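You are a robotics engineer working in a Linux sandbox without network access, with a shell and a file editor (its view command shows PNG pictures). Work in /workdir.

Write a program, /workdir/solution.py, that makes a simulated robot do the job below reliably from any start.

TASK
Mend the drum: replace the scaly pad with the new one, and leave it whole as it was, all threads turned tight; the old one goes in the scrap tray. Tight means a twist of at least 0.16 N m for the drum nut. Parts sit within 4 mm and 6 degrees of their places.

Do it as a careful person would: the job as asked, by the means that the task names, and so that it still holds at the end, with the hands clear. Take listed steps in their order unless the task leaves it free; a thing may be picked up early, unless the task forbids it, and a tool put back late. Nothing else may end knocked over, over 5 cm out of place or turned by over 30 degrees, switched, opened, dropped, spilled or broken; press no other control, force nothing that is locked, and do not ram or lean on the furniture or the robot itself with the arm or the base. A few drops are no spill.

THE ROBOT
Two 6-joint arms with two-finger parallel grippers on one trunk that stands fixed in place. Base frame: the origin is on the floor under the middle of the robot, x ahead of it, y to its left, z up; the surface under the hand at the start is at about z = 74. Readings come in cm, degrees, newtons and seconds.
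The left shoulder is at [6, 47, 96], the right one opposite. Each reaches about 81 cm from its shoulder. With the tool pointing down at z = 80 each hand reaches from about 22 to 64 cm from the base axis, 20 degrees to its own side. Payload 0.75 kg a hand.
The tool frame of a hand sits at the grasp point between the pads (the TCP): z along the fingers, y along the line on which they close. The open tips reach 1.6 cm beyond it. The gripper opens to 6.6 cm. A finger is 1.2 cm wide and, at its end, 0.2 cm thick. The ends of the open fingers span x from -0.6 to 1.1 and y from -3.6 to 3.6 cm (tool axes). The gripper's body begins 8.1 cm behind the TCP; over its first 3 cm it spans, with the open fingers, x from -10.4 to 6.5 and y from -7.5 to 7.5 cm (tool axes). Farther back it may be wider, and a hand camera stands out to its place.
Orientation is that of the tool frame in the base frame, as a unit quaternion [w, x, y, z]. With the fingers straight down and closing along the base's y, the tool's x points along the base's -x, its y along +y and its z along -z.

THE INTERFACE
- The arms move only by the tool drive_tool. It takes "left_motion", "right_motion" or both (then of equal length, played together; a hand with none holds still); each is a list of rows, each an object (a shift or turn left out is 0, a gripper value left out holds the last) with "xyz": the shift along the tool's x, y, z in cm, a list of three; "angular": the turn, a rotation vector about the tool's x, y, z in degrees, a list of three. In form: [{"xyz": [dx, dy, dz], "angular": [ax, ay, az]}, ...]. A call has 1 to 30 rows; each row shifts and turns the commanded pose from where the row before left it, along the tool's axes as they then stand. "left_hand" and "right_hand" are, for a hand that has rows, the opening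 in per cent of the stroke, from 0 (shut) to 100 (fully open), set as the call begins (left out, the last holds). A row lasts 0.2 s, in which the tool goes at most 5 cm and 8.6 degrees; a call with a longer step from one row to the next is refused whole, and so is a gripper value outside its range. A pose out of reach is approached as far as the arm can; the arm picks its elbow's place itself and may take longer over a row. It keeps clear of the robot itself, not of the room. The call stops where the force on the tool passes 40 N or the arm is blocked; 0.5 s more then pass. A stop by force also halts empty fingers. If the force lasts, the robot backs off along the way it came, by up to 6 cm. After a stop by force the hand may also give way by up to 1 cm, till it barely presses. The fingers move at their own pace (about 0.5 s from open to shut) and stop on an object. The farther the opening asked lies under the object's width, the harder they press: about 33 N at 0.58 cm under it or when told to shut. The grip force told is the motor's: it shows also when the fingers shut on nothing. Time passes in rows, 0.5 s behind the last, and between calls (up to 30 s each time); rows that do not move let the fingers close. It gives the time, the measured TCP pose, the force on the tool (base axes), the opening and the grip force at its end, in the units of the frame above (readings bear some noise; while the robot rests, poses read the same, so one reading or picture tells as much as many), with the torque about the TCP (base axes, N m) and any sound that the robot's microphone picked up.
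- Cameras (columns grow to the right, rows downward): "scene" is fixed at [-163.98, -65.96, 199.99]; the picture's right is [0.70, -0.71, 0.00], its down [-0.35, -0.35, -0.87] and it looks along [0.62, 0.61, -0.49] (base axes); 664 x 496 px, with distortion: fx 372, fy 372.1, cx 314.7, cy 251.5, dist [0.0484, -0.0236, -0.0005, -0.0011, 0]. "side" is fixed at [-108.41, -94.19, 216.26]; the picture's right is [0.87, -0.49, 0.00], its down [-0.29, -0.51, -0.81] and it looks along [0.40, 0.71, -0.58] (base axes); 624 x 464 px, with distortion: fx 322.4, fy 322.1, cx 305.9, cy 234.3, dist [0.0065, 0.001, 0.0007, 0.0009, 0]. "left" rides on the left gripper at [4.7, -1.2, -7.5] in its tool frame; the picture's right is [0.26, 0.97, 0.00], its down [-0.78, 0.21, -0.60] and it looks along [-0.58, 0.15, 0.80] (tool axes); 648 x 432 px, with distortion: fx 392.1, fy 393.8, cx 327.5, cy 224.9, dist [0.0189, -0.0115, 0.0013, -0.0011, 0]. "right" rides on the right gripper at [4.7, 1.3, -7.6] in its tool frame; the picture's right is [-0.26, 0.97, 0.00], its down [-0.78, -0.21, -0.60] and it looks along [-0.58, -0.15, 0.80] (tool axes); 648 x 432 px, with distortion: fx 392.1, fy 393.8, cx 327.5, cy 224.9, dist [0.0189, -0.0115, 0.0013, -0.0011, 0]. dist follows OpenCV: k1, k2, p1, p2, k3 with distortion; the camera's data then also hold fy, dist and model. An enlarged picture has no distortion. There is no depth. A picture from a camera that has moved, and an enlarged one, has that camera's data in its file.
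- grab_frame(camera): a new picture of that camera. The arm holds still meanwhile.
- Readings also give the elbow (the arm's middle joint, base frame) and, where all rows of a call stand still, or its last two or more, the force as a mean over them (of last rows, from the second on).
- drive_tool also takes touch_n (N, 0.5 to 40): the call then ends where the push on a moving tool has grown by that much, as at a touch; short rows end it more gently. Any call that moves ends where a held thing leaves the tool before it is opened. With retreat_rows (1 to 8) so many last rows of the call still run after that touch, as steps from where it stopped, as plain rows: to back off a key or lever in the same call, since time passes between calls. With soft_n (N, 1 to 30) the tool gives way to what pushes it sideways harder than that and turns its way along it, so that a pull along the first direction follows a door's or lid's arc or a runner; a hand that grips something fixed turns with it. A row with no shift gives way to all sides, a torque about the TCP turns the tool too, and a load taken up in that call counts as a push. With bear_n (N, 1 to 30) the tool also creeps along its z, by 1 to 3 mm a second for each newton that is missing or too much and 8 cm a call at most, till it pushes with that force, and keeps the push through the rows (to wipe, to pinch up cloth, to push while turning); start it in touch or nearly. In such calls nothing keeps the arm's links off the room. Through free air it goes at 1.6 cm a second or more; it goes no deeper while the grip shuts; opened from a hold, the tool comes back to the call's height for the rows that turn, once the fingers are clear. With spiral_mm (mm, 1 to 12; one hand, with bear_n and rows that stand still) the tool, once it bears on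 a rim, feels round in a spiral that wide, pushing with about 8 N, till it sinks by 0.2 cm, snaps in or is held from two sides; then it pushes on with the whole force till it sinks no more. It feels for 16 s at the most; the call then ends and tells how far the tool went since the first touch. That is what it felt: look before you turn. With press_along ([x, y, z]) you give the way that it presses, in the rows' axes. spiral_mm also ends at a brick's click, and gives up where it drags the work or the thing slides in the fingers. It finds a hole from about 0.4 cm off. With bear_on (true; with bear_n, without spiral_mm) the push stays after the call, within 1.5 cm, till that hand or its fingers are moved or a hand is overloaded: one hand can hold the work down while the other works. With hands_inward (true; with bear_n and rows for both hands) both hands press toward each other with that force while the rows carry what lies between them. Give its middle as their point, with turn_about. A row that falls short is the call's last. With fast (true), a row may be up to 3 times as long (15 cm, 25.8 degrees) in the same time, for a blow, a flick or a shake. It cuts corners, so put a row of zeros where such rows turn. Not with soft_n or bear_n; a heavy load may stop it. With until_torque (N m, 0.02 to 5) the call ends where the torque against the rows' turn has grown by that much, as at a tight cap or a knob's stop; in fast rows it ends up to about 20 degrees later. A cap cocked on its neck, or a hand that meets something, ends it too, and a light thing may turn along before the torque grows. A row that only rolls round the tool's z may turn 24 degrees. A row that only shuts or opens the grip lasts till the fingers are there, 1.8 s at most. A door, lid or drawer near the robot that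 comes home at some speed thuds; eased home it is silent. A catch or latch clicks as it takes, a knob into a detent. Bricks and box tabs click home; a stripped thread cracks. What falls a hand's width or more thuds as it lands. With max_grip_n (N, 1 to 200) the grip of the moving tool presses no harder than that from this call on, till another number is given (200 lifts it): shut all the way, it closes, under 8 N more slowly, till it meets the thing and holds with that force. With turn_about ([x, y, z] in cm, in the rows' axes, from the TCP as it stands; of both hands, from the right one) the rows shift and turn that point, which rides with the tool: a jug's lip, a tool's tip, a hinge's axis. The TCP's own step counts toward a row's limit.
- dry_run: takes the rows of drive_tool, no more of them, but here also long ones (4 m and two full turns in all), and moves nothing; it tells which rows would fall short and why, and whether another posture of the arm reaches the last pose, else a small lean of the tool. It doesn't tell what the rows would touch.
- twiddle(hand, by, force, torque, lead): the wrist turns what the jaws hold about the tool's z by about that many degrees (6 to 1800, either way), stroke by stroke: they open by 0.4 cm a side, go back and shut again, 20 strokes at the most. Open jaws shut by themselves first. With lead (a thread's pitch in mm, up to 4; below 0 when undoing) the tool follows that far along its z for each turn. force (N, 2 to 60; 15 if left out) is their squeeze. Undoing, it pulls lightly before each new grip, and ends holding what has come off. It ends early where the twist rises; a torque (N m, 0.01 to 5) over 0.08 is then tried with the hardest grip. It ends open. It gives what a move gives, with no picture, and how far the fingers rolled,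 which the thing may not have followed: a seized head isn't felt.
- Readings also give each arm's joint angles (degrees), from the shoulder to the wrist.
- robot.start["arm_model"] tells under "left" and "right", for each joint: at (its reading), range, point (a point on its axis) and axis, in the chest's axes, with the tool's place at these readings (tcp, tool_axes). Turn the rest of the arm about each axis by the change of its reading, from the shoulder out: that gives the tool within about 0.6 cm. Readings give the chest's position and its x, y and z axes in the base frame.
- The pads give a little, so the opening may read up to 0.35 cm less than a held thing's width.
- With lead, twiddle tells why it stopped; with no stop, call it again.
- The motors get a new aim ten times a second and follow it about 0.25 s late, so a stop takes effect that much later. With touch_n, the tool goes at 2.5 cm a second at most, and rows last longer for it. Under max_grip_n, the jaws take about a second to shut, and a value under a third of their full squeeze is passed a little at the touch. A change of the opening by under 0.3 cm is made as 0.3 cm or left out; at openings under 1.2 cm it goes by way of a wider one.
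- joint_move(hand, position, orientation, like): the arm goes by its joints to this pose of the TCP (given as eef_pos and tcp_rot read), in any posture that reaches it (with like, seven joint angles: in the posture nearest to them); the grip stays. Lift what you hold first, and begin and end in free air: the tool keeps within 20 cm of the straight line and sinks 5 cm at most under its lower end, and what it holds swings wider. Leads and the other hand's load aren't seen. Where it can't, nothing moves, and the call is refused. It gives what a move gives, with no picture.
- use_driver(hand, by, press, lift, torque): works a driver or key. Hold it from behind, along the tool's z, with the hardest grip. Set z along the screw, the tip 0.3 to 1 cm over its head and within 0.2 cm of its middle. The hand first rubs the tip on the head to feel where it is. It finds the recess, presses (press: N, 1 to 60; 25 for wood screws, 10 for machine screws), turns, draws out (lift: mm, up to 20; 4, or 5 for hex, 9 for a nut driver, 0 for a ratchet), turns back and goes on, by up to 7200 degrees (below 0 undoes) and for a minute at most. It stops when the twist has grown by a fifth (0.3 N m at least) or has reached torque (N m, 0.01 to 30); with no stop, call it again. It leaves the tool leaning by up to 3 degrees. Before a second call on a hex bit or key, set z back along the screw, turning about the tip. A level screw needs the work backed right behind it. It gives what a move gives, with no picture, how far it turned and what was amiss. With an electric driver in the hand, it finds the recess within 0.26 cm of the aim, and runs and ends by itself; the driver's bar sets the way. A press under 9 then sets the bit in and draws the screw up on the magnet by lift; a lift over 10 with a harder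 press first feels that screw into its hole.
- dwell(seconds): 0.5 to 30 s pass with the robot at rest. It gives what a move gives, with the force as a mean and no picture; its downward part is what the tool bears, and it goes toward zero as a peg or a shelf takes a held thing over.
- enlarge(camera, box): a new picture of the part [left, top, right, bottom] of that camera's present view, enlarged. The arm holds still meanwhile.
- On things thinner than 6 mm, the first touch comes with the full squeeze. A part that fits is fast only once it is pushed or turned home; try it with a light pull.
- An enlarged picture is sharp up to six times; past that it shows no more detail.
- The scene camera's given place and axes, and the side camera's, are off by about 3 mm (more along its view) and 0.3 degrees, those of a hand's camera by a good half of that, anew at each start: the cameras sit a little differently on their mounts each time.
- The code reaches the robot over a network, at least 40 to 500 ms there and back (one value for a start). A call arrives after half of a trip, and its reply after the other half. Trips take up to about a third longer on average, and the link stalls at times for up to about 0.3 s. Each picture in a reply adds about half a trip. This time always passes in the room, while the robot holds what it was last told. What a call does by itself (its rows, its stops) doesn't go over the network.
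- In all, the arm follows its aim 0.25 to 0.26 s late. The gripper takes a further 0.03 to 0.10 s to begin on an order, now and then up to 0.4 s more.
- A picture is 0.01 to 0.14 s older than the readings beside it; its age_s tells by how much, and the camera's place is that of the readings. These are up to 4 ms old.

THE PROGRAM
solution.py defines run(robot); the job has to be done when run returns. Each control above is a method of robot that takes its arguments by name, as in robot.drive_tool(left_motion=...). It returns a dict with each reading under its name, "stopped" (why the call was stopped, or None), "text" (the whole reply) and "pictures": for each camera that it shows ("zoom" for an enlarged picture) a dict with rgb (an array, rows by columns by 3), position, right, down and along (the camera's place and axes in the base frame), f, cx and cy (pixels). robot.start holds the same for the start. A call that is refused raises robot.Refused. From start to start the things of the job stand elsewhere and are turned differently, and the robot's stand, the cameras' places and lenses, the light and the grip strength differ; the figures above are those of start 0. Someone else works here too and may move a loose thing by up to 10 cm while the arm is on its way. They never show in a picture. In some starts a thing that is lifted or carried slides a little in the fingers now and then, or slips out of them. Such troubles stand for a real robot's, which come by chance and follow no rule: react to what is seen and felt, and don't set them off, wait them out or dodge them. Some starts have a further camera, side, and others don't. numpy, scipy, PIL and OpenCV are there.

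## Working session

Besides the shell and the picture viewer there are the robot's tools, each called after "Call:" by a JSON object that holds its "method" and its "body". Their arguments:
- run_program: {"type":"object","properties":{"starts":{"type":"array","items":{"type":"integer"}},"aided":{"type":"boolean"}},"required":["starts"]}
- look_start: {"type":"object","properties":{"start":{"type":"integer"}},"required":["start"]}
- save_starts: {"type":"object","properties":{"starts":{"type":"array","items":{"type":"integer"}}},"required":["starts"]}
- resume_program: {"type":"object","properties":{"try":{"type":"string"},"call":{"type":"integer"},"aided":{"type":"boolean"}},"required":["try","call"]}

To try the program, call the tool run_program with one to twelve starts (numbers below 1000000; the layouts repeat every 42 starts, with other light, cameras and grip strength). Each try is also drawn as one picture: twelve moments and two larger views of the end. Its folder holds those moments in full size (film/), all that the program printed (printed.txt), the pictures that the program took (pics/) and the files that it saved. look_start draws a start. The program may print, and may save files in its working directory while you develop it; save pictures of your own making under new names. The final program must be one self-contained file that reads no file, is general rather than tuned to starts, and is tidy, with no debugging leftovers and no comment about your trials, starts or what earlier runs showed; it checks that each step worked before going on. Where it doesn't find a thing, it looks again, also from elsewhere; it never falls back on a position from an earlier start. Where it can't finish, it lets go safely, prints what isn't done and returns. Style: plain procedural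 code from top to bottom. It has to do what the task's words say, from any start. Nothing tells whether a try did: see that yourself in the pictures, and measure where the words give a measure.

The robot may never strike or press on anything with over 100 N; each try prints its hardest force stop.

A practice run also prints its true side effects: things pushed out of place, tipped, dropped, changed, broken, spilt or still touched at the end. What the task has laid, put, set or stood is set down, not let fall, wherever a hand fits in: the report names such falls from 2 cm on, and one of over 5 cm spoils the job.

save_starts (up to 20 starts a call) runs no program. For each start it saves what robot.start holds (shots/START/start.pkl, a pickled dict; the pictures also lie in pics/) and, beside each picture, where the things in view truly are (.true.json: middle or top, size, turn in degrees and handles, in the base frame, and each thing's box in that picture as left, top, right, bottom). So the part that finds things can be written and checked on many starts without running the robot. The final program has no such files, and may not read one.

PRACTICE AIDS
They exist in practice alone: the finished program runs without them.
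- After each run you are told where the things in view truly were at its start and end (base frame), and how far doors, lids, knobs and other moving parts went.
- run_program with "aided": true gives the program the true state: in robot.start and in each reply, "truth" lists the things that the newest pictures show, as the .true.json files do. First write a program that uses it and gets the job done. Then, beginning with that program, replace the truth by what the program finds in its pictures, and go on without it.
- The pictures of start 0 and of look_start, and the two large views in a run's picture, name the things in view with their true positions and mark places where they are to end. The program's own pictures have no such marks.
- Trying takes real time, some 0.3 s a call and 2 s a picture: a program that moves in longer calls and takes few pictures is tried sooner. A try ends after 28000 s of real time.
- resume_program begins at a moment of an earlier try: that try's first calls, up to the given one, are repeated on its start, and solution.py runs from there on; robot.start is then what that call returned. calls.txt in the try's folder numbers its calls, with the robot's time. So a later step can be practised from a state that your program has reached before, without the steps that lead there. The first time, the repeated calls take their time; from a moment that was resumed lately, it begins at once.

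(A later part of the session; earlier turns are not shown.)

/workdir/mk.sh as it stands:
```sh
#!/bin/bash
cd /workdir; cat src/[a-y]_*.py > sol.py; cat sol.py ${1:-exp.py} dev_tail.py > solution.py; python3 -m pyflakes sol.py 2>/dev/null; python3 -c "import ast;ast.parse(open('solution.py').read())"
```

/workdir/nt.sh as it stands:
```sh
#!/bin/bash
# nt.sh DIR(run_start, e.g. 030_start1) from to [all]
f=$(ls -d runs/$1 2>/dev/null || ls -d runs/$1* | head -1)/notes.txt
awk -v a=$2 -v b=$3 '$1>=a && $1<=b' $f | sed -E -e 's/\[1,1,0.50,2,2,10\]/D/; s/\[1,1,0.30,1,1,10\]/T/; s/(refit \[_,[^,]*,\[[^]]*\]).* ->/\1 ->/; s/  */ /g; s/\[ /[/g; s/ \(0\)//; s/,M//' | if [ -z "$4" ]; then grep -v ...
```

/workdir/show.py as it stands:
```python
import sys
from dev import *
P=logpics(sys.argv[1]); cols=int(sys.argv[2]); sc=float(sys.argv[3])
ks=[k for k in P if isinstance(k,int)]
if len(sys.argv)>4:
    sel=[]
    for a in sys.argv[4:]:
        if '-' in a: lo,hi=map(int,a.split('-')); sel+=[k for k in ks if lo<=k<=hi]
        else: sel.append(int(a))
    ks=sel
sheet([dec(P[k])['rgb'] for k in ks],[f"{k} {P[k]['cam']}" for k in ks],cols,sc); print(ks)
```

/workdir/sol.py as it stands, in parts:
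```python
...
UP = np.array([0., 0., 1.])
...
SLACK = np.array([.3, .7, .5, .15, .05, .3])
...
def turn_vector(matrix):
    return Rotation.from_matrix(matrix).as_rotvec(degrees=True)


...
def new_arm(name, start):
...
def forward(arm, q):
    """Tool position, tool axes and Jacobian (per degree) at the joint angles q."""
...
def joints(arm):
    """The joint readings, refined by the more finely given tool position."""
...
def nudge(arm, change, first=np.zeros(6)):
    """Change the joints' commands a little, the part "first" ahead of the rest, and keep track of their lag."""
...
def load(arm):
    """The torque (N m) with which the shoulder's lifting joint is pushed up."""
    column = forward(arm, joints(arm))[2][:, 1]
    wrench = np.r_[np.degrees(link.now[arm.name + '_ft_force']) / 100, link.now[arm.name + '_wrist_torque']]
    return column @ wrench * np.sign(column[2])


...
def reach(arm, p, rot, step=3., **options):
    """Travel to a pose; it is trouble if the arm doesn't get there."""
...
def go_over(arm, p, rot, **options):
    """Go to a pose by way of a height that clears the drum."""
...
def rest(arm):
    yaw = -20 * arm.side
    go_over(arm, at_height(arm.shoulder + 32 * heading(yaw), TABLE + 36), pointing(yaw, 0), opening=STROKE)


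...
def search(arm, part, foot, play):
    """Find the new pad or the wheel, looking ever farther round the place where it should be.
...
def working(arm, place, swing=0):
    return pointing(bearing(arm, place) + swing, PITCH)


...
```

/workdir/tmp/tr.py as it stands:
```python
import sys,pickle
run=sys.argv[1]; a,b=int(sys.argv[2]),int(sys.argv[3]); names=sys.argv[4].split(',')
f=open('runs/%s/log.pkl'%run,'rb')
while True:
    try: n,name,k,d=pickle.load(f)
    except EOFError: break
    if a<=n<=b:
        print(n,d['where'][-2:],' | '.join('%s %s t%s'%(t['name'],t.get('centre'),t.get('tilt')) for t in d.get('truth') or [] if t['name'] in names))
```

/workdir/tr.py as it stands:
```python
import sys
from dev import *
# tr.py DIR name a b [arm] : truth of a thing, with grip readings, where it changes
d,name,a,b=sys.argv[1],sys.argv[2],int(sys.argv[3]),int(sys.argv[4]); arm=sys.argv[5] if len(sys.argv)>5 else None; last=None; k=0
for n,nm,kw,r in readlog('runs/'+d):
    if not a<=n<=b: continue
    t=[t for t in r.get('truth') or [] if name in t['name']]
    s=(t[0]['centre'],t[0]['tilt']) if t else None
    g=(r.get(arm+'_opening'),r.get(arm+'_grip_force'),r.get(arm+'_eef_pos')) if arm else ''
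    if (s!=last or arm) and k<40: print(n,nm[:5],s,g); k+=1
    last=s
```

```bash
cd /workdir; ./nt.sh 071_start180 195 290 | cut -c1-190 | head -50; python3 tmp/tr.py 071_start180 200 300 "end wheel" 2>/dev/null | awk '{print $1,$(NF-3),$(NF-2),$(NF-1),$NF}' | uniq -f1 | tr '\n' ';' | cut -c1-700; cat tmp/show.py | head -30
```

```text
 198 338.1 choose_places -> None (5) 
 200 343.3 locate [_,end wheel,[41.65 3.94 88.67],2.50,D,_] -> <[41.67 3.95 88.62] t[-0.1 -0.2] seen 0.66 sup 0.80> end wheel [41.5, 4.0, 90.0] t0
 200 343.3 see_on_axle -> <[41.67 3.95 88.62] t[-0.1 -0.2] seen 0.66 sup 0.80> (2) 
 201 345.6 hover -> None (1) 
 210 359.0 grip [left,0] -> 2.27 (1) 32.90
 210 359.0 pinch -> None (9) 
 214 364.4 slide -> True (4) 
 216 365.6 refit [_,thrust collar,[41.6 3.77 99.26] -> <[41.61 3.78 99.51] t[0.1 0.1] seen 0.77 sup 0.69> thrust collar [41.6, 3.9, 99.8] t0
 216 365.6 see_held [left,_] -> None [0.16 0.02 1.25] [-10. -0.7]
 216 365.6 lift_off -> None (6) 
 219 372.6 refit [_,thrust collar,[39.69 48.23 77.89] -> <[39.86 48.27 77.74] t[0.5 0.1] seen 0.80 sup 0.72> thrust collar [39.6, 48.4, 78.0] t0
 219 372.6 see_held [left,_] -> None [0.01 0.05 1.43] [-10. -0.7]
 221 375.9 dive [left,2.50] -> False (1) [40.27 48.33 77.63] load 8.3
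 227 383.3 ease [left] -> None (6) [40.26 48.39 77.67] load -0.1
 229 386.8 set_down -> None (13) 
 229 386.8 park -> None (36) 
 240 400.7 choose_places -> None (11) 
 242 406.4 locate [_,end wheel,[41.66 3.93 88.62],2.50,D,_] -> None end wheel [39.9, 48.5, 75.5] t2
 245 409.3 locate [_,end wheel,[41.66 3.93 88.62],2.50,D,_] -> None end wheel [39.9, 48.5, 75.5] t2
 247 411.4 locate [_,end wheel,[41.66 3.93 88.62],2.50,D,_] -> None end wheel [39.9, 48.5, 75.5] t2
 247 411.4 see_on_axle -> None (7) 
 249 414.0 locate [_,end wheel,[41.68 3.93 74. ],22,[3,3,2,5,5,10]] -> <[49.94 -2.08 75.93] t[0.7 -0.8] seen 1.00 sup 0.63> end wheel [39.9, 48.5, 75.5] t2
 251 416.6 locate [_,end wheel,[41.68 16.93 74. ],22,[3,3,2,5,5,10]] -> None end wheel [39.9, 48.5, 75.5] t2
 253 419.5 locate [_,end wheel,[28.68 3.93 74. ],22,[3,3,2,5,5,10]] -> None end wheel [39.9, 48.5, 75.5] t2
 255 423.4 locate [_,end wheel,[59.88 19.53 74. ],22,[3,3,2,5,5,10]] -> None end wheel [39.9, 48.5, 75.5] t2
 257 428.3 locate [_,end wheel,[23.48 -11.67 74. ],22,[3,3,2,5,5,10]] -> None end wheel [39.9, 48.5, 75.5] t2
 259 432.1 locate [_,end wheel,[23.48 19.53 74. ],22,[3,3,2,5,5,10]] -> None end wheel [39.9, 48.5, 75.5] t2
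 261 435.2 locate [_,end wheel,[41.68 29.93 74. ],22,[3,3,2,5,5,10]] -> <[39.99 48.41 74.2 ] t[-0.1 2.2] seen 1.00 sup 0.88> end wheel [39.9, 48.5, 75.5] t2
 261 435.2 search -> <[39.99 48.41 74.2 ] t[-0.1 2.2] seen 1.00 sup 0.88> (14) 
 261 435.2 hunt -> <[39.99 48.41 74.2 ] t[-0.1 2.2] seen 1.00 sup 0.88> (14) 
 264 439.9 locate [_,end wheel,[39.99 48.41 74.2 ],3] -> <[40.15 48.34 74.36] t[-0.2 2.2] seen 0.90 sup 0.85> end wheel [39.9, 48.5, 75.5] t2
 265 442.6 hover -> None (1) 
 266 442.6 refit [_,end wheel,[40.15 48.34 74.36] -> <[40.14 48.36 74.35] t[-0.2 2.2] seen 0.76 sup 0.71> end wheel [39.9, 48.5, 75.5] t2
 272 452.2 grip [left,0] -> 2.32 (1) 32.40
 272 452.2 pinch -> None (6) 
 274 454.1 refit [_,end wheel,[40.46 48.37 78.6 ] -> <[40.44 48.31 78.54] t[-0.6 -0. ] seen 0.59 sup 0.75> end wheel [40.2, 48.4, 79.8] t0
 274 454.1 see_held [left,_] -> None [0.68 -0.06 3.33] [-10.2 1.9]
 274 454.1 pick_up -> None (27) 
 278 461.2 refit [_,end wheel,[49.61 55.78 78.04] -> <[49.61 55.78 78.04] t[0.6 -0.3] seen 0.59 sup 0.74> end wheel [49.4, 55.9, 79.1] t1
 278 461.2 see_held [left,_] -> None [0.68 -0.06 3.33] [-10.2 1.8]
 284 469.6 dive [left,2.50] -> False (5) [49.34 55.82 77.67] load 2.8
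 286 472.1 ease [left] -> None (2) [49.33 55.88 77.65] load -0.2
 288 475.6 set_down -> None (14) 
 288 475.6 park -> None (59) 
200 [41.5, 4.0, 90.0] t0;210 [41.5, 3.9, 90.0] t0;211 [41.5, 3.9, 91.3] t0;212 [41.5, 3.9, 92.2] t0;213 [41.4, 4.1, 93.8] t0;214 [41.5, 4.0, 95.0] t0;215 [41.5, 3.8, 97.9] t0;216 [41.6, 3.8, 97.9] t0;217 [39.3, 48.6, 99.1] t1;218 [39.6, 48.4, 76.2] t0;219 [39.6, 48.4, 76.1] t0;220 [40.0, 48.4, 75.5] t2;227 [40.0, 48.5, 75.6] t2;228 [39.9, 48.5, 75.5] t2;272 [39.9, 48.4, 75.6] t2;273 [40.2, 48.4, 79.8] t0;275 [40.1, 48.3, 99.8] t0;276 [49.5, 56.5, 99.4] t1;277 [49.4, 55.9, 79.2] t1;278 [49.4, 55.9, 79.1] t1;279 [49.4, 56.0, 76.2] t0;280 [49.3, 56.1, 76.0] t0;281 [48.9, 56.0, 75.6] t1;282 [49.0, 56.0, 75.5] t1;283 [49.0, 56.0, 75.4] t0;284 [48.9, 56.0, 75.4] t0;286 [49.0, 56.1, 75.4] t0;
import sys
from lib import *
run=sys.argv[1]; F=frames('runs/'+run); cs=[int(a) for a in sys.argv[2:]]
ims=[np.uint8(255*(decode(F[c][1])['rgb']/255.)**.7) for c in cs]
tiles(ims,cs,2)
```

```bash
cd /workdir; ./nt.sh 071_start180 200 216 all | cut -c1-170 | head -12; python3 - <<'E'
import glob,re,numpy as np
from collections import defaultdict
W=defaultdict(list); M=defaultdict(list)
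for d in sorted(glob.glob('runs/0[5-7]*_*')):
    try: L=open(d+'/notes.txt').read().split('\n')
    except: continue
    for i,l in enumerate(L):
        m=re.search(r'> pinch \[\w+,([a-z ]+),\[([^\]]*)\]',l)
        if m:
            on='axle' if float(m.group(2).split()[2])>85 else 'table'
            miss=None
            for k in L[i+1:i+6]:
                s=re.search(r'settle.*miss \[([^\]]*)\]',k)
                if s: miss=[float(x) for x in s.group(1).split()]
                g=re.search(r'grip \[\w+,0\] -> ([0-9.]+)',k)
                if g:
                    W[m.group(1),on].append(float(g.group(1)))
                    if miss: M[m.group(1),on].append(miss)
                    break
for k in sorted(W):
    w=np.array(W[k]); m=np.array(M[k])
    print(k,len(w),'width',np.percentile(w,[0,2,50,98,100]).round(2),'dz',np.sort(m[:,2])[:4],np.sort(m[:,2])[-4:],'dxy',np.sort(np.hypot(m[:,0],m[:,1]))[-3:].round(2))
E
```

```text
 200 343.3 locate [_,end wheel,[41.65 3.94 88.67],2.50,D,_] -> <[41.67 3.95 88.62] t[-0.1 -0.2] seen 0.66 sup 0.80> end wheel [41.5, 4.0, 90.0] t0
 200 343.3 see_on_axle -> <[41.67 3.95 88.62] t[-0.1 -0.2] seen 0.66 sup 0.80> (2) 
 200 343.3 > hover [left,thrust collar,[41.66 3.93 91.42]]
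 201 345.6 travel [left,[41.68 3.9 94.89],1.50] -> True (1) miss [0.12 0.14 -0.14] [0.4 0.3 0. ]
 201 345.6 settle [left,[41.68 3.9 94.89],0.20,0.50,3] -> None miss [0.12 0.14 -0.14] [0.4 0.3 0. ]
 201 345.6 hover -> None (1) 
 201 345.6 > pinch [left,thrust collar,[41.66 3.93 91.42],M]
 209 357.3 settle [left,[41.68 3.9 93.39],0.08,0.12,8,2.20] -> None (8) miss [-0.17 -0.01 -0.47] [-0.3 0.4 -0.1]
 210 359.0 grip [left,0] -> 2.27 (1) 32.90
 210 359.0 pinch -> None (9) 
 210 359.0 > lift_off [left]
 210 359.0 > slide [left,[41.52 3.96 97.9 ]]
('axle bush', 'axle') 142 width [1.55 1.55 1.57 1.6  1.61] dz [-0.48 -0.35 -0.29 -0.21] [0.22 0.22 0.24 0.36] dxy [0.21 0.25 0.29]
('axle bush', 'table') 242 width [1.54 1.55 1.57 1.6  1.61] dz [-0.28 -0.27 -0.23 -0.22] [0.2  0.22 0.23 0.23] dxy [0.26 0.29 0.4 ]
('drum nut', 'axle') 144 width [2.68 2.69 2.82 2.91 2.92] dz [-0.28 -0.12 -0.12 -0.12] [0.18 0.31 0.41 0.43] dxy [0.22 0.22 0.54]
('drum nut', 'table') 236 width [2.68 2.69 2.72 2.9  2.91] dz [-0.11 -0.11 -0.1  -0.1 ] [0.15 0.22 0.22 0.27] dxy [0.25 0.25 0.34]
('end wheel', 'axle') 102 width [2.24 2.24 2.28 2.32 2.33] dz [-0.35 -0.32 -0.29 -0.12] [0.11 0.12 0.12 0.12] dxy [0.08 0.08 0.09]
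('end wheel', 'table') 136 width [0.   0.   2.28 2.32 2.32] dz [-0.11 -0.1  -0.1  -0.09] [0.11 0.11 0.11 0.11] dxy [0.12 0.18 0.22]
('thrust collar', 'axle') 141 width [1.94 1.99 2.06 2.09 2.27] dz [-0.47 -0.2  -0.18 -0.17] [0.12 0.19 0.21 0.23] dxy [0.16 0.17 0.17]
('thrust collar', 'table') 223 width [0.   0.11 2.04 2.09 2.86] dz [-0.1  -0.1  -0.09 -0.08] [1.02 1.04 1.07 1.08] dxy [0.24 0.28 0.37]
```

```bash
cd /workdir; cat > tmp/st.py <<'E'
import sys,pickle,numpy as np
np.set_printoptions(precision=2,suppress=True,linewidth=200)
run,a,b,side=sys.argv[1],int(sys.argv[2]),int(sys.argv[3]),sys.argv[4]
f=open('runs/%s/log.pkl'%run,'rb'); prev=None
while True:
    try: n,name,k,d=pickle.load(f)
    except EOFError: break
    if side+'_eef_pos' not in d: continue
    q=np.array(d[side+'_joint angles'])[[0,1,3,4,5,6]]
    if a<=n<=b and name=='drive_tool':
        rows=k.get(side+'_motion',[]); s=sum((np.array(r.get('xyz',[0,0,0])) for r in rows),np.zeros(3))
        print(n,len(rows),s,np.array(d[side+'_eef_pos']),q-prev,np.array(d[side+'_ft_force']))
    prev=q
E
python3 tmp/st.py 071_start180 201 210 left; python3 - <<'E'
import glob,re,numpy as np
from collections import defaultdict
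S=defaultdict(list)
for d in sorted(glob.glob('runs/06[0-6]_*')+glob.glob('runs/071_*')):
    for l in open(d+'/notes.txt'):
        m=re.search(r'settle \[\w+,\[[^\]]*\],M,([0-9.]+),([0-9.]+),(\d+).*-> None \((\d+)\) miss \[([^\]]*)\]',l)
        if m: S[m.group(1,2,3)].append([int(m.group(4))]+[float(x) for x in m.group(5).split()])
for k,v in sorted(S.items()):
    v=np.array(v); a,b=float(k[0]),float(k[1]); xy=np.hypot(v[:,1],v[:,2])
    print(k,len(v),'mean calls %.1f'%v[:,0].mean(),'unconverged %.3f'%np.mean((xy>a+.005)|(abs(v[:,3])>b+.005)),'xy>2x %.3f'%np.mean(xy>2*a),'z>2x %.3f'%np.mean(abs(v[:,3])>2*b))
E
```

```text
201 3 [0.79 0.23 3.63] [41.81  4.23 94.38] [ -0.5  -1.   10.7   1.3 -10.8  -0.2] [ 5.3 -6.  -0.4]
202 4 [ 0.21 -0.29  1.38] [41.81  4.16 93.37] [-0.2 -0.1  2.1  0.3 -2.6 -0.1] [ 4.3 -4.   1.3]
203 3 [ 0.08 -0.43  0.39] [41.66  4.08 92.83] [ 0.2  0.   1.1  0.  -1.1  0. ] [ 4.5 -5.4  1.1]
204 3 [-0.44  0.14 -0.56] [41.8   4.07 93.36] [ 0.1  0.  -1.  -0.3  0.9  0. ] [-1.9  2.6 -1.8]
205 3 [ 0.59 -0.15  0.82] [41.52  4.2  92.53] [ 0.  -0.1  1.7  0.3 -1.2  0. ] [ 3.9 -6.   1.2]
206 3 [-0.66  0.22 -0.86] [41.75  3.99 93.32] [ 0.   0.  -1.5 -0.1  0.8  0. ] [-1.7  2.5 -1.4]
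207 3 [ 0.37 -0.01  0.97] [41.68  4.05 93.32] [ 0.   0.  -0.1  0.   0.5  0. ] [-3.6  5.3 -1.9]
208 3 [0.33 0.01 0.46] [41.77  4.08 93.22] [ 0.   0.1  0.  -0.2 -0.2  0. ] [0.1 0.2 1.9]
209 3 [ 0.11 -0.15  0.14] [41.51  4.08 92.53] [ 0.   0.   1.3  0.5 -1.   0. ] [ 1.6 -1.9  1.8]
210 3 [0. 0. 0.] [41.52  4.14 92.51] [-0.1  0.   0.1  0.   0.1  0. ] [ 2.5 -0.4  2.1]
('0.05', '0.20', '8') 125 mean calls 4.3 unconverged 0.200 xy>2x 0.104 z>2x 0.016
('0.07', '0.40', '3') 97 mean calls 1.9 unconverged 0.144 xy>2x 0.031 z>2x 0.000
('0.08', '0.12', '8') 662 mean calls 3.7 unconverged 0.124 xy>2x 0.063 z>2x 0.018
('0.10', '0.15', '6') 54 mean calls 1.5 unconverged 0.000 xy>2x 0.000 z>2x 0.000
('0.10', '0.30', '8') 27 mean calls 2.1 unconverged 0.037 xy>2x 0.000 z>2x 0.000
('0.12', '0.20', '6') 704 mean calls 2.1 unconverged 0.058 xy>2x 0.001 z>2x 0.017
('0.15', '0.50', '2') 1108 mean calls 0.2 unconverged 0.028 xy>2x 0.012 z>2x 0.004
('0.20', '0.50', '3') 589 mean calls 0.5 unconverged 0.007 xy>2x 0.002 z>2x 0.000
('0.25', '0.40', '3') 48 mean calls 0.1 unconverged 0.000 xy>2x 0.000 z>2x 0.000
('0.30', '0.40', '4') 27 mean calls 1.9 unconverged 0.000 xy>2x 0.000 z>2x 0.000
```

```bash
cd /workdir; cat > tmp/setx.py <<'E'
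REC = []
def settle_v(arm, p, rot, across, along, tries, mode):
    weight = np.array([50, 50, 20, 1.7, 1.7, 1.7]); eager = np.ones(6); hist = []
    for n in range(tries + 1):
        p0, rot0, jacobian = forward(arm, joints(arm) + arm.offset)
        miss = np.r_[p - p0, turn_vector(rot @ rot0.T)]; hist.append(miss)
        if np.hypot(*miss[:2]) < across and abs(miss[2]) < along and np.linalg.norm(miss[3:]) < 1.3 or n == tries:
            return hist
        best = np.inf
        for choice in np.ndindex(2, 2, 2, 2):
            used = np.flatnonzero(choice[:3] + (1, 1) + choice[3:])
            system = np.vstack([jacobian[:, used] * weight[:, None], .3 * np.eye(len(used))])
            wish = np.r_[miss * weight, np.zeros(len(used))]
            x = np.linalg.lstsq(system, wish, rcond=None)[0]
            cost = ((system @ x - wish) ** 2).sum() + .7 * len(used)
            if cost < best:
                best, need = cost, np.zeros(6)
                need[used] = x
        take_up = eager * np.where(need != 0, .9 * SLACK * np.sign(need) - arm.lag, -.3 * arm.lag)
        lag = arm.lag.copy()
        done, moved = nudge(arm, .9 * need + take_up, take_up)
        REC.append((arm.name, mode, n, need, take_up, lag, moved, joints(arm)))
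        stuck = (np.abs(need) > .1) & (np.abs(moved) < .1)
        arm.lag -= stuck * np.sign(need) * SLACK * .25
        if mode == 1: eager[(moved - need) * np.sign(need) > .3] *= .5
        if mode == 2: eager[(moved - need) * np.sign(need) > .2] *= .65
def experiment(robot):
    left, right = new_arm('left', robot.start), new_arm('right', robot.start)
    rng = np.random.default_rng(int(robot.start['pictures']['scene']['rgb'].sum())); res = []
    for arm in (left, right): rest(arm)
    for arm in (left, right):
        for i in range(8):
            if i < 5: c = np.array([rng.uniform(36, 44), arm.side * rng.uniform(1, 8), 100.])
            else: c = np.array([rng.uniform(31, 45), arm.side * rng.uniform(50, 64), 79.])
            rot = working(arm, c)
            for mode in rng.permutation(3):
                go_over(arm, c + 7 * UP + np.r_[rng.normal(size=2), 0], rot); reach(arm, c + 1.5 * UP, rot, 1.5)
                res.append((mode, settle_v(arm, c, rot, .08, .12, 8, mode)))
        rest(arm)
    pickle.dump((res, REC), open('res.pkl', 'wb'))
E
(echo "TRACE_ENTER = []"; cat tmp/setx.py) > exp2.py; ./mk.sh exp2.py
```

```text
(no output)
```

Call:
{"method": "run_program", "body": {"starts": [180,172,150,147,148,175], "aided": true}}

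```text
start 180: the program crashed; ended at 63 s after 42 calls; force stops 0; side effects: none; picture: runs/072_start180/film.png
truly, at the start (base frame, cm): new pad middle [44.6, 23.4, 81.2], turned 95.0 degrees; end wheel middle [41.5, 4.0, 90.0], turned -90.0 degrees; thrust collar middle [41.5, 4.0, 91.9], turned -90.0 degrees; drum nut middle [41.5, 4.0, 93.1], turned -90.0 degrees; axle bush middle [41.5, 4.0, 95.0], turned -90.0 degrees; scaly pad middle [41.5, 4.0, 83.4], turned -90.0 degrees; scrap top [41.0, -22.5, 75.6], turned -90.0 degrees; drum cage middle [41.5, 4.0, 85.5], turned -90.0 degrees; drum kit board middle [37.0, 4.0, 75.5], turned -90.0 degrees; scrap tray middle [41.0, -22.5, 76.9], turned -90.0 degrees
truly, at the end (base frame, cm): new pad middle [44.6, 23.4, 81.2], turned 95.0 degrees; end wheel middle [41.5, 4.0, 90.0], turned -90.0 degrees; thrust collar middle [41.5, 4.0, 91.9], turned -90.0 degrees; drum nut middle [41.5, 4.0, 93.1], turned -90.0 degrees; axle bush middle [41.5, 4.0, 95.0], turned -90.0 degrees; scaly pad middle [41.5, 4.0, 83.4], turned -90.0 degrees; scrap top [41.0, -22.5, 75.6], turned -90.0 degrees; drum cage middle [41.5, 4.0, 85.5], turned -90.0 degrees; drum kit board middle [37.0, 4.0, 75.5], turned -90.0 degrees; scrap tray middle [41.0, -22.5, 76.9], turned -90.0 degrees
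calls 42 clock 62.5 cpu 0
Traceback (most recent call last):
  File "solution.py", line 2017, in run
    try: (globals().get('experiment') or _run)(log)
         ~~~~~~~~~~~~~~~~~~~~~~~~~~~~~~~~~~~~~^^^^^
  File "solution.py", line 1945, in experiment
    go_over(arm, c + 7 * UP + np.r_[rng.normal(size=2), 0], rot); reach(arm, c + 1.5 * UP, rot, 1.5)
    ~~~~~~~^^^^^^^^^^^^^^^^^^^^^^^^^^^^^^^^^^^^^^^^^^^^^^^^^^^^^
  File "solution.py", line 383, in go_over
    reach(arm, p, rot, **options)
    ~~~~~^^^^^^^^^^^^^^^^^^^^^^^^
  File "solution.py", line 371, in reach
    raise OutOfReach('the %s arm could not get to %s' % (arm.name, np.round(p)))
<run_path>.OutOfReach: the left arm could not get to [ 43.   0. 107.]

start 172: the program crashed; ended at 14 s after 8 calls; force stops 0; side effects: none; picture: runs/072_start172/film.png
truly, at the start (base frame, cm): new pad middle [39.0, 31.8, 81.2], turned 137.0 degrees; end wheel middle [36.5, 4.0, 90.0], turned -90.0 degrees; thrust collar middle [36.5, 4.0, 91.9], turned -90.0 degrees; drum nut middle [36.5, 4.0, 93.1], turned -90.0 degrees; axle bush middle [36.5, 4.0, 95.0], turned -90.0 degrees; scaly pad middle [36.5, 4.0, 83.4], turned -90.0 degrees; scrap top [36.0, -22.5, 75.6], turned -90.0 degrees; drum cage middle [36.5, 4.0, 85.5], turned -90.0 degrees; drum kit board middle [32.0, 4.0, 75.5], turned -90.0 degrees; scrap tray middle [36.0, -22.5, 76.9], turned -90.0 degrees
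truly, at the end (base frame, cm): new pad middle [39.0, 31.8, 81.2], turned 137.0 degrees; end wheel middle [36.5, 4.0, 90.0], turned -90.0 degrees; thrust collar middle [36.5, 4.0, 91.9], turned -90.0 degrees; drum nut middle [36.5, 4.0, 93.1], turned -90.0 degrees; axle bush middle [36.5, 4.0, 95.0], turned -90.0 degrees; scaly pad middle [36.5, 4.0, 83.4], turned -90.0 degrees; scrap top [36.0, -22.5, 75.6], turned -90.0 degrees; drum cage middle [36.5, 4.0, 85.5], turned -90.0 degrees; drum kit board middle [32.0, 4.0, 75.5], turned -90.0 degrees; scrap tray middle [36.0, -22.5, 76.9], turned -90.0 degrees; drum leaflet middle [69.5, -21.0, 87.3], turned -105.0 degrees
calls 8 clock 14.3 cpu 0
Traceback (most recent call last):
  File "solution.py", line 2017, in run
    try: (globals().get('experiment') or _run)(log)
         ~~~~~~~~~~~~~~~~~~~~~~~~~~~~~~~~~~~~~^^^^^
  File "solution.py", line 1945, in experiment
    go_over(arm, c + 7 * UP + np.r_[rng.normal(size=2), 0], rot); reach(arm, c + 1.5 * UP, rot, 1.5)
    ~~~~~~~^^^^^^^^^^^^^^^^^^^^^^^^^^^^^^^^^^^^^^^^^^^^^^^^^^^^^
  File "solution.py", line 383, in go_over
    reach(arm, p, rot, **options)
    ~~~~~^^^^^^^^^^^^^^^^^^^^^^^^
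  File "solution.py", line 371, in reach
    raise OutOfReach('the %s arm could not get to %s' % (arm.name, np.round(p)))
<run_path>.OutOfReach: the left arm could not get to [ 44.   3. 107.]

start 150: the program crashed; ended at 30 s after 21 calls; force stops 0; side effects: none; picture: runs/072_start150/film.png
truly, at the start (base frame, cm): new pad middle [36.3, 24.4, 81.2], turned -46.0 degrees; end wheel middle [41.5, 4.0, 90.0], turned -90.0 degrees; thrust collar middle [41.5, 4.0, 91.9], turned -90.0 degrees; drum nut middle [41.5, 4.0, 93.1], turned -90.0 degrees; axle bush middle [41.5, 4.0, 95.0], turned -90.0 degrees; scaly pad middle [41.5, 4.0, 83.4], turned -90.0 degrees; scrap top [41.0, -22.5, 75.6], turned -90.0 degrees; drum cage middle [41.5, 4.0, 85.5], turned -90.0 degrees; drum kit board middle [37.0, 4.0, 75.5], turned -90.0 degrees; scrap tray middle [41.0, -22.5, 76.9], turned -90.0 degrees
truly, at the end (base frame, cm): new pad middle [36.3, 24.4, 81.2], turned -46.0 degrees; end wheel middle [41.5, 4.0, 90.0], turned -90.0 degrees; drum nut middle [41.5, 4.0, 93.1], turned -90.0 degrees; axle bush middle [41.5, 4.0, 95.0], turned -90.0 degrees; scaly pad middle [41.5, 4.0, 83.4], turned -90.0 degrees; scrap top [41.0, -22.5, 75.6], turned -90.0 degrees; drum cage middle [41.5, 4.0, 85.5], turned -90.0 degrees; drum kit board middle [37.0, 4.0, 75.5], turned -90.0 degrees; scrap tray middle [41.0, -22.5, 76.9], turned -90.0 degrees; drum leaflet middle [71.9, -23.3, 87.3], turned -80.0 degrees
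calls 21 clock 30.3 cpu 0
Traceback (most recent call last):
  File "solution.py", line 2017, in run
    try: (globals().get('experiment') or _run)(log)
         ~~~~~~~~~~~~~~~~~~~~~~~~~~~~~~~~~~~~~^^^^^
  File "solution.py", line 1945, in experiment
    go_over(arm, c + 7 * UP + np.r_[rng.normal(size=2), 0], rot); reach(arm, c + 1.5 * UP, rot, 1.5)
    ~~~~~~~^^^^^^^^^^^^^^^^^^^^^^^^^^^^^^^^^^^^^^^^^^^^^^^^^^^^^
  File "solution.py", line 383, in go_over
    reach(arm, p, rot, **options)
    ~~~~~^^^^^^^^^^^^^^^^^^^^^^^^
  File "solution.py", line 371, in reach
    raise OutOfReach('the %s arm could not get to %s' % (arm.name, np.round(p)))
<run_path>.OutOfReach: the left arm could not get to [ 45.   2. 107.]

start 147: the program crashed; ended at 212 s after 163 calls; force stops 0; side effects: none; picture: runs/072_start147/film.png
truly, at the start (base frame, cm): new pad middle [41.4, 22.7, 81.2], turned 39.0 degrees; end wheel middle [36.5, 4.0, 90.0], turned -90.0 degrees; thrust collar middle [36.5, 4.0, 91.9], turned -90.0 degrees; drum nut middle [36.5, 4.0, 93.1], turned -90.0 degrees; axle bush middle [36.5, 4.0, 95.0], turned -90.0 degrees; scaly pad middle [36.5, 4.0, 83.4], turned -90.0 degrees; scrap top [36.0, -22.5, 75.6], turned -90.0 degrees; drum cage middle [36.5, 4.0, 85.5], turned -90.0 degrees; drum kit board middle [32.0, 4.0, 75.5], turned -90.0 degrees; scrap tray middle [36.0, -22.5, 76.9], turned -90.0 degrees
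truly, at the end (base frame, cm): new pad middle [41.4, 22.7, 81.2], turned 39.0 degrees; end wheel middle [36.5, 4.0, 90.0], turned -90.0 degrees; thrust collar middle [36.5, 4.0, 91.9], turned -90.0 degrees; drum nut middle [36.5, 4.0, 93.1], turned -90.0 degrees; axle bush middle [36.5, 4.0, 95.0], turned -90.0 degrees; scaly pad middle [36.5, 4.0, 83.4], turned -90.0 degrees; scrap top [36.0, -22.5, 75.6], turned -90.0 degrees; drum cage middle [36.5, 4.0, 85.5], turned -90.0 degrees; drum kit board middle [32.0, 4.0, 75.5], turned -90.0 degrees; scrap tray middle [36.0, -22.5, 76.9], turned -90.0 degrees; drum leaflet middle [66.4, -25.4, 87.3], turned -108.0 degrees
calls 163 clock 212.0 cpu 2
Traceback (most recent call last):
  File "solution.py", line 2017, in run
    try: (globals().get('experiment') or _run)(log)
         ~~~~~~~~~~~~~~~~~~~~~~~~~~~~~~~~~~~~~^^^^^
  File "solution.py", line 1945, in experiment
    go_over(arm, c + 7 * UP + np.r_[rng.normal(size=2), 0], rot); reach(arm, c + 1.5 * UP, rot, 1.5)
    ~~~~~~~^^^^^^^^^^^^^^^^^^^^^^^^^^^^^^^^^^^^^^^^^^^^^^^^^^^^^
  File "solution.py", line 383, in go_over
    reach(arm, p, rot, **options)
    ~~~~~^^^^^^^^^^^^^^^^^^^^^^^^
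  File "solution.py", line 371, in reach
    raise OutOfReach('the %s arm could not get to %s' % (arm.name, np.round(p)))
<run_path>.OutOfReach: the right arm could not get to [ 40.   0. 107.]

start 148: the program crashed; ended at 34 s after 24 calls; force stops 0; side effects: none; picture: runs/072_start148/film.png
truly, at the start (base frame, cm): new pad middle [40.6, 25.6, 81.2], turned -96.0 degrees; end wheel middle [36.5, -6.0, 90.0], turned -90.0 degrees; thrust collar middle [36.5, -6.0, 91.9], turned -90.0 degrees; drum nut middle [36.5, -6.0, 93.1], turned -90.0 degrees; axle bush middle [36.5, -6.0, 95.0], turned -90.0 degrees; scaly pad middle [36.5, -6.0, 83.4], turned -90.0 degrees; scrap top [36.0, -32.5, 75.6], turned -90.0 degrees; drum cage middle [36.5, -6.0, 85.5], turned -90.0 degrees; scrap tray middle [36.0, -32.5, 76.9], turned -90.0 degrees; drum kit board middle [32.0, -6.0, 75.5], turned -90.0 degrees; drum leaflet middle [61.8, -39.2, 87.3], turned -96.0 degrees
truly, at the end (base frame, cm): new pad middle [40.6, 25.6, 81.2], turned -96.0 degrees; end wheel middle [36.5, -6.0, 90.0], turned -90.0 degrees; drum nut middle [36.5, -6.0, 93.1], turned -90.0 degrees; axle bush middle [36.5, -6.0, 95.0], turned -90.0 degrees; scaly pad middle [36.5, -6.0, 83.4], turned -90.0 degrees; scrap top [36.0, -32.5, 75.6], turned -90.0 degrees; drum cage middle [36.5, -6.0, 85.5], turned -90.0 degrees; drum kit board middle [32.0, -6.0, 75.5], turned -90.0 degrees; scrap tray middle [36.0, -32.5, 76.9], turned -90.0 degrees; drum leaflet middle [61.8, -39.2, 87.3], turned -96.0 degrees
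calls 24 clock 33.9 cpu 0
Traceback (most recent call last):
  File "solution.py", line 2017, in run
    try: (globals().get('experiment') or _run)(log)
         ~~~~~~~~~~~~~~~~~~~~~~~~~~~~~~~~~~~~~^^^^^
  File "solution.py", line 1945, in experiment
    go_over(arm, c + 7 * UP + np.r_[rng.normal(size=2), 0], rot); reach(arm, c + 1.5 * UP, rot, 1.5)
    ~~~~~~~^^^^^^^^^^^^^^^^^^^^^^^^^^^^^^^^^^^^^^^^^^^^^^^^^^^^^
  File "solution.py", line 383, in go_over
    reach(arm, p, rot, **options)
    ~~~~~^^^^^^^^^^^^^^^^^^^^^^^^
  File "solution.py", line 371, in reach
    raise OutOfReach('the %s arm could not get to %s' % (arm.name, np.round(p)))
<run_path>.OutOfReach: the left arm could not get to [ 42.   5. 107.]

start 175: the program crashed; ended at 53 s after 32 calls; force stops 0; side effects: none; picture: runs/072_start175/film.png
truly, at the start (base frame, cm): new pad middle [35.6, 22.2, 81.2], turned 77.0 degrees; end wheel middle [41.5, 4.0, 90.0], turned -90.0 degrees; drum nut middle [41.5, 4.0, 93.1], turned -90.0 degrees; axle bush middle [41.5, 4.0, 95.0], turned -90.0 degrees; scaly pad middle [41.5, 4.0, 83.4], turned -90.0 degrees; scrap top [41.0, -22.5, 75.6], turned -90.0 degrees; drum cage middle [41.5, 4.0, 85.5], turned -90.0 degrees; drum kit board middle [37.0, 4.0, 75.5], turned -90.0 degrees; scrap tray middle [41.0, -22.5, 76.9], turned -90.0 degrees
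truly, at the end (base frame, cm): new pad middle [35.6, 22.2, 81.2], turned 77.0 degrees; end wheel middle [41.5, 4.0, 90.0], turned -90.0 degrees; drum nut middle [41.5, 4.0, 93.1], turned -90.0 degrees; scaly pad middle [41.5, 4.0, 83.4], turned -90.0 degrees; scrap top [41.0, -22.5, 75.6], turned -90.0 degrees; drum cage middle [41.5, 4.0, 85.5], turned -90.0 degrees; drum kit board middle [37.0, 4.0, 75.5], turned -90.0 degrees; scrap tray middle [41.0, -22.5, 76.9], turned -90.0 degrees
calls 32 clock 52.3 cpu 0
Traceback (most recent call last):
  File "solution.py", line 2017, in run
    try: (globals().get('experiment') or _run)(log)
         ~~~~~~~~~~~~~~~~~~~~~~~~~~~~~~~~~~~~~^^^^^
  File "solution.py", line 1945, in experiment
    go_over(arm, c + 7 * UP + np.r_[rng.normal(size=2), 0], rot); reach(arm, c + 1.5 * UP, rot, 1.5)
    ~~~~~~~^^^^^^^^^^^^^^^^^^^^^^^^^^^^^^^^^^^^^^^^^^^^^^^^^^^^^
  File "solution.py", line 383, in go_over
    reach(arm, p, rot, **options)
    ~~~~~^^^^^^^^^^^^^^^^^^^^^^^^
  File "solution.py", line 371, in reach
    raise OutOfReach('the %s arm could not get to %s' % (arm.name, np.round(p)))
<run_path>.OutOfReach: the left arm could not get to [ 43.   2. 107.]
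```

```bash
cd /workdir; sed -i 's/rng.uniform(36, 44), arm.side \* rng.uniform(1, 8), 100.\]/rng.uniform(35, 40), arm.side * rng.uniform(6, 11), 99.5]/; s/c + 7 \* UP + np.r_\[rng.normal(size=2), 0\]/c + 5 * UP + np.r_[.3 * rng.normal(size=2), 0]/; s/for i in range(8):/for i in range(9):/; s/if i < 5/if i < 6/' tmp/setx.py; (echo "TRACE_ENTER = []"; cat tmp/setx.py) > exp2.py; ./mk.sh exp2.py
```

```text
(no output)
```

Call:
{"method": "run_program", "body": {"starts": [180,172,150,148,175], "aided": true}}

```text
start 180: the program ran to its end; ended at 470 s after 330 calls; force stops 0; side effects: none; picture: runs/073_start180/film.png
truly, at the start (base frame, cm): new pad middle [44.6, 23.4, 81.2], turned 95.0 degrees; end wheel middle [41.5, 4.0, 90.0], turned -90.0 degrees; thrust collar middle [41.5, 4.0, 91.9], turned -90.0 degrees; drum nut middle [41.5, 4.0, 93.1], turned -90.0 degrees; axle bush middle [41.5, 4.0, 95.0], turned -90.0 degrees; scaly pad middle [41.5, 4.0, 83.4], turned -90.0 degrees; scrap top [41.0, -22.5, 75.6], turned -90.0 degrees; drum cage middle [41.5, 4.0, 85.5], turned -90.0 degrees; drum kit board middle [37.0, 4.0, 75.5], turned -90.0 degrees; scrap tray middle [41.0, -22.5, 76.9], turned -90.0 degrees
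truly, at the end (base frame, cm): new pad middle [44.6, 23.4, 81.2], turned 95.0 degrees; end wheel middle [41.5, 4.0, 90.0], turned -90.0 degrees; thrust collar middle [41.5, 4.0, 91.9], turned -90.0 degrees; drum nut middle [41.5, 4.0, 93.1], turned -90.0 degrees; axle bush middle [41.5, 4.0, 95.0], turned -90.0 degrees; scaly pad middle [41.5, 4.0, 83.4], turned -90.0 degrees; scrap top [41.0, -22.5, 75.6], turned -90.0 degrees; scrap tray middle [41.0, -22.5, 76.9], turned -90.0 degrees; drum cage middle [41.5, 4.0, 85.5], turned -90.0 degrees
calls 330 clock 469.6 cpu 3

start 172: the program ran to its end; ended at 430 s after 330 calls; force stops 0; side effects: none; picture: runs/073_start172/film.png
truly, at the start (base frame, cm): new pad middle [39.0, 31.8, 81.2], turned 137.0 degrees; end wheel middle [36.5, 4.0, 90.0], turned -90.0 degrees; thrust collar middle [36.5, 4.0, 91.9], turned -90.0 degrees; drum nut middle [36.5, 4.0, 93.1], turned -90.0 degrees; axle bush middle [36.5, 4.0, 95.0], turned -90.0 degrees; scaly pad middle [36.5, 4.0, 83.4], turned -90.0 degrees; scrap top [36.0, -22.5, 75.6], turned -90.0 degrees; drum cage middle [36.5, 4.0, 85.5], turned -90.0 degrees; drum kit board middle [32.0, 4.0, 75.5], turned -90.0 degrees; scrap tray middle [36.0, -22.5, 76.9], turned -90.0 degrees
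truly, at the end (base frame, cm): new pad middle [39.0, 31.8, 81.2], turned 137.0 degrees; end wheel middle [36.5, 4.0, 90.0], turned -90.0 degrees; thrust collar middle [36.5, 4.0, 91.9], turned -90.0 degrees; drum nut middle [36.5, 4.0, 93.1], turned -90.0 degrees; axle bush middle [36.5, 4.0, 95.0], turned -90.0 degrees; scaly pad middle [36.5, 4.0, 83.4], turned -90.0 degrees; scrap top [36.0, -22.5, 75.6], turned -90.0 degrees; scrap tray middle [36.0, -22.5, 76.9], turned -90.0 degrees; drum cage middle [36.5, 4.0, 85.5], turned -90.0 degrees
calls 330 clock 430.4 cpu 3

start 150: the program ran to its end; ended at 450 s after 352 calls; force stops 0; side effects: none; picture: runs/073_start150/film.png
truly, at the start (base frame, cm): new pad middle [36.3, 24.4, 81.2], turned -46.0 degrees; end wheel middle [41.5, 4.0, 90.0], turned -90.0 degrees; thrust collar middle [41.5, 4.0, 91.9], turned -90.0 degrees; drum nut middle [41.5, 4.0, 93.1], turned -90.0 degrees; axle bush middle [41.5, 4.0, 95.0], turned -90.0 degrees; scaly pad middle [41.5, 4.0, 83.4], turned -90.0 degrees; scrap top [41.0, -22.5, 75.6], turned -90.0 degrees; drum cage middle [41.5, 4.0, 85.5], turned -90.0 degrees; drum kit board middle [37.0, 4.0, 75.5], turned -90.0 degrees; scrap tray middle [41.0, -22.5, 76.9], turned -90.0 degrees
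truly, at the end (base frame, cm): new pad middle [36.3, 24.4, 81.2], turned -46.0 degrees; end wheel middle [41.5, 4.0, 90.0], turned -90.0 degrees; drum nut middle [41.5, 4.0, 93.1], turned -90.0 degrees; axle bush middle [41.5, 4.0, 95.0], turned -90.0 degrees; scaly pad middle [41.5, 4.0, 83.4], turned -90.0 degrees; scrap top [41.0, -22.5, 75.6], turned -90.0 degrees; scrap tray middle [41.0, -22.5, 76.9], turned -90.0 degrees; drum cage middle [41.5, 4.0, 85.5], turned -90.0 degrees
calls 352 clock 449.5 cpu 3

start 148: the program ran to its end; ended at 438 s after 362 calls; force stops 0; side effects: none; picture: runs/073_start148/film.png
truly, at the start (base frame, cm): new pad middle [40.6, 25.6, 81.2], turned -96.0 degrees; end wheel middle [36.5, -6.0, 90.0], turned -90.0 degrees; thrust collar middle [36.5, -6.0, 91.9], turned -90.0 degrees; drum nut middle [36.5, -6.0, 93.1], turned -90.0 degrees; axle bush middle [36.5, -6.0, 95.0], turned -90.0 degrees; scaly pad middle [36.5, -6.0, 83.4], turned -90.0 degrees; scrap top [36.0, -32.5, 75.6], turned -90.0 degrees; drum cage middle [36.5, -6.0, 85.5], turned -90.0 degrees; scrap tray middle [36.0, -32.5, 76.9], turned -90.0 degrees; drum kit board middle [32.0, -6.0, 75.5], turned -90.0 degrees; drum leaflet middle [61.8, -39.2, 87.3], turned -96.0 degrees
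truly, at the end (base frame, cm): new pad middle [40.6, 25.6, 81.2], turned -96.0 degrees; end wheel middle [36.5, -6.0, 90.0], turned -90.0 degrees; drum nut middle [36.5, -6.0, 93.1], turned -90.0 degrees; axle bush middle [36.5, -6.0, 95.0], turned -90.0 degrees; scaly pad middle [36.5, -6.0, 83.4], turned -90.0 degrees; scrap top [36.0, -32.5, 75.6], turned -90.0 degrees; scrap tray middle [36.0, -32.5, 76.9], turned -90.0 degrees; drum leaflet middle [61.8, -39.2, 87.3], turned -96.0 degrees; drum cage middle [36.5, -6.0, 85.5], turned -90.0 degrees
calls 362 clock 437.6 cpu 3

start 175: the program ran to its end; ended at 498 s after 324 calls; force stops 0; side effects: none; picture: runs/073_start175/film.png
truly, at the start (base frame, cm): new pad middle [35.6, 22.2, 81.2], turned 77.0 degrees; end wheel middle [41.5, 4.0, 90.0], turned -90.0 degrees; drum nut middle [41.5, 4.0, 93.1], turned -90.0 degrees; axle bush middle [41.5, 4.0, 95.0], turned -90.0 degrees; scaly pad middle [41.5, 4.0, 83.4], turned -90.0 degrees; scrap top [41.0, -22.5, 75.6], turned -90.0 degrees; drum cage middle [41.5, 4.0, 85.5], turned -90.0 degrees; drum kit board middle [37.0, 4.0, 75.5], turned -90.0 degrees; scrap tray middle [41.0, -22.5, 76.9], turned -90.0 degrees
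truly, at the end (base frame, cm): new pad middle [35.6, 22.2, 81.2], turned 77.0 degrees; end wheel middle [41.5, 4.0, 90.0], turned -90.0 degrees; drum nut middle [41.5, 4.0, 93.1], turned -90.0 degrees; scaly pad middle [41.5, 4.0, 83.4], turned -90.0 degrees; scrap top [41.0, -22.5, 75.6], turned -90.0 degrees; scrap tray middle [41.0, -22.5, 76.9], turned -90.0 degrees; drum cage middle [41.5, 4.0, 85.5], turned -90.0 degrees
calls 324 clock 497.5 cpu 3
```

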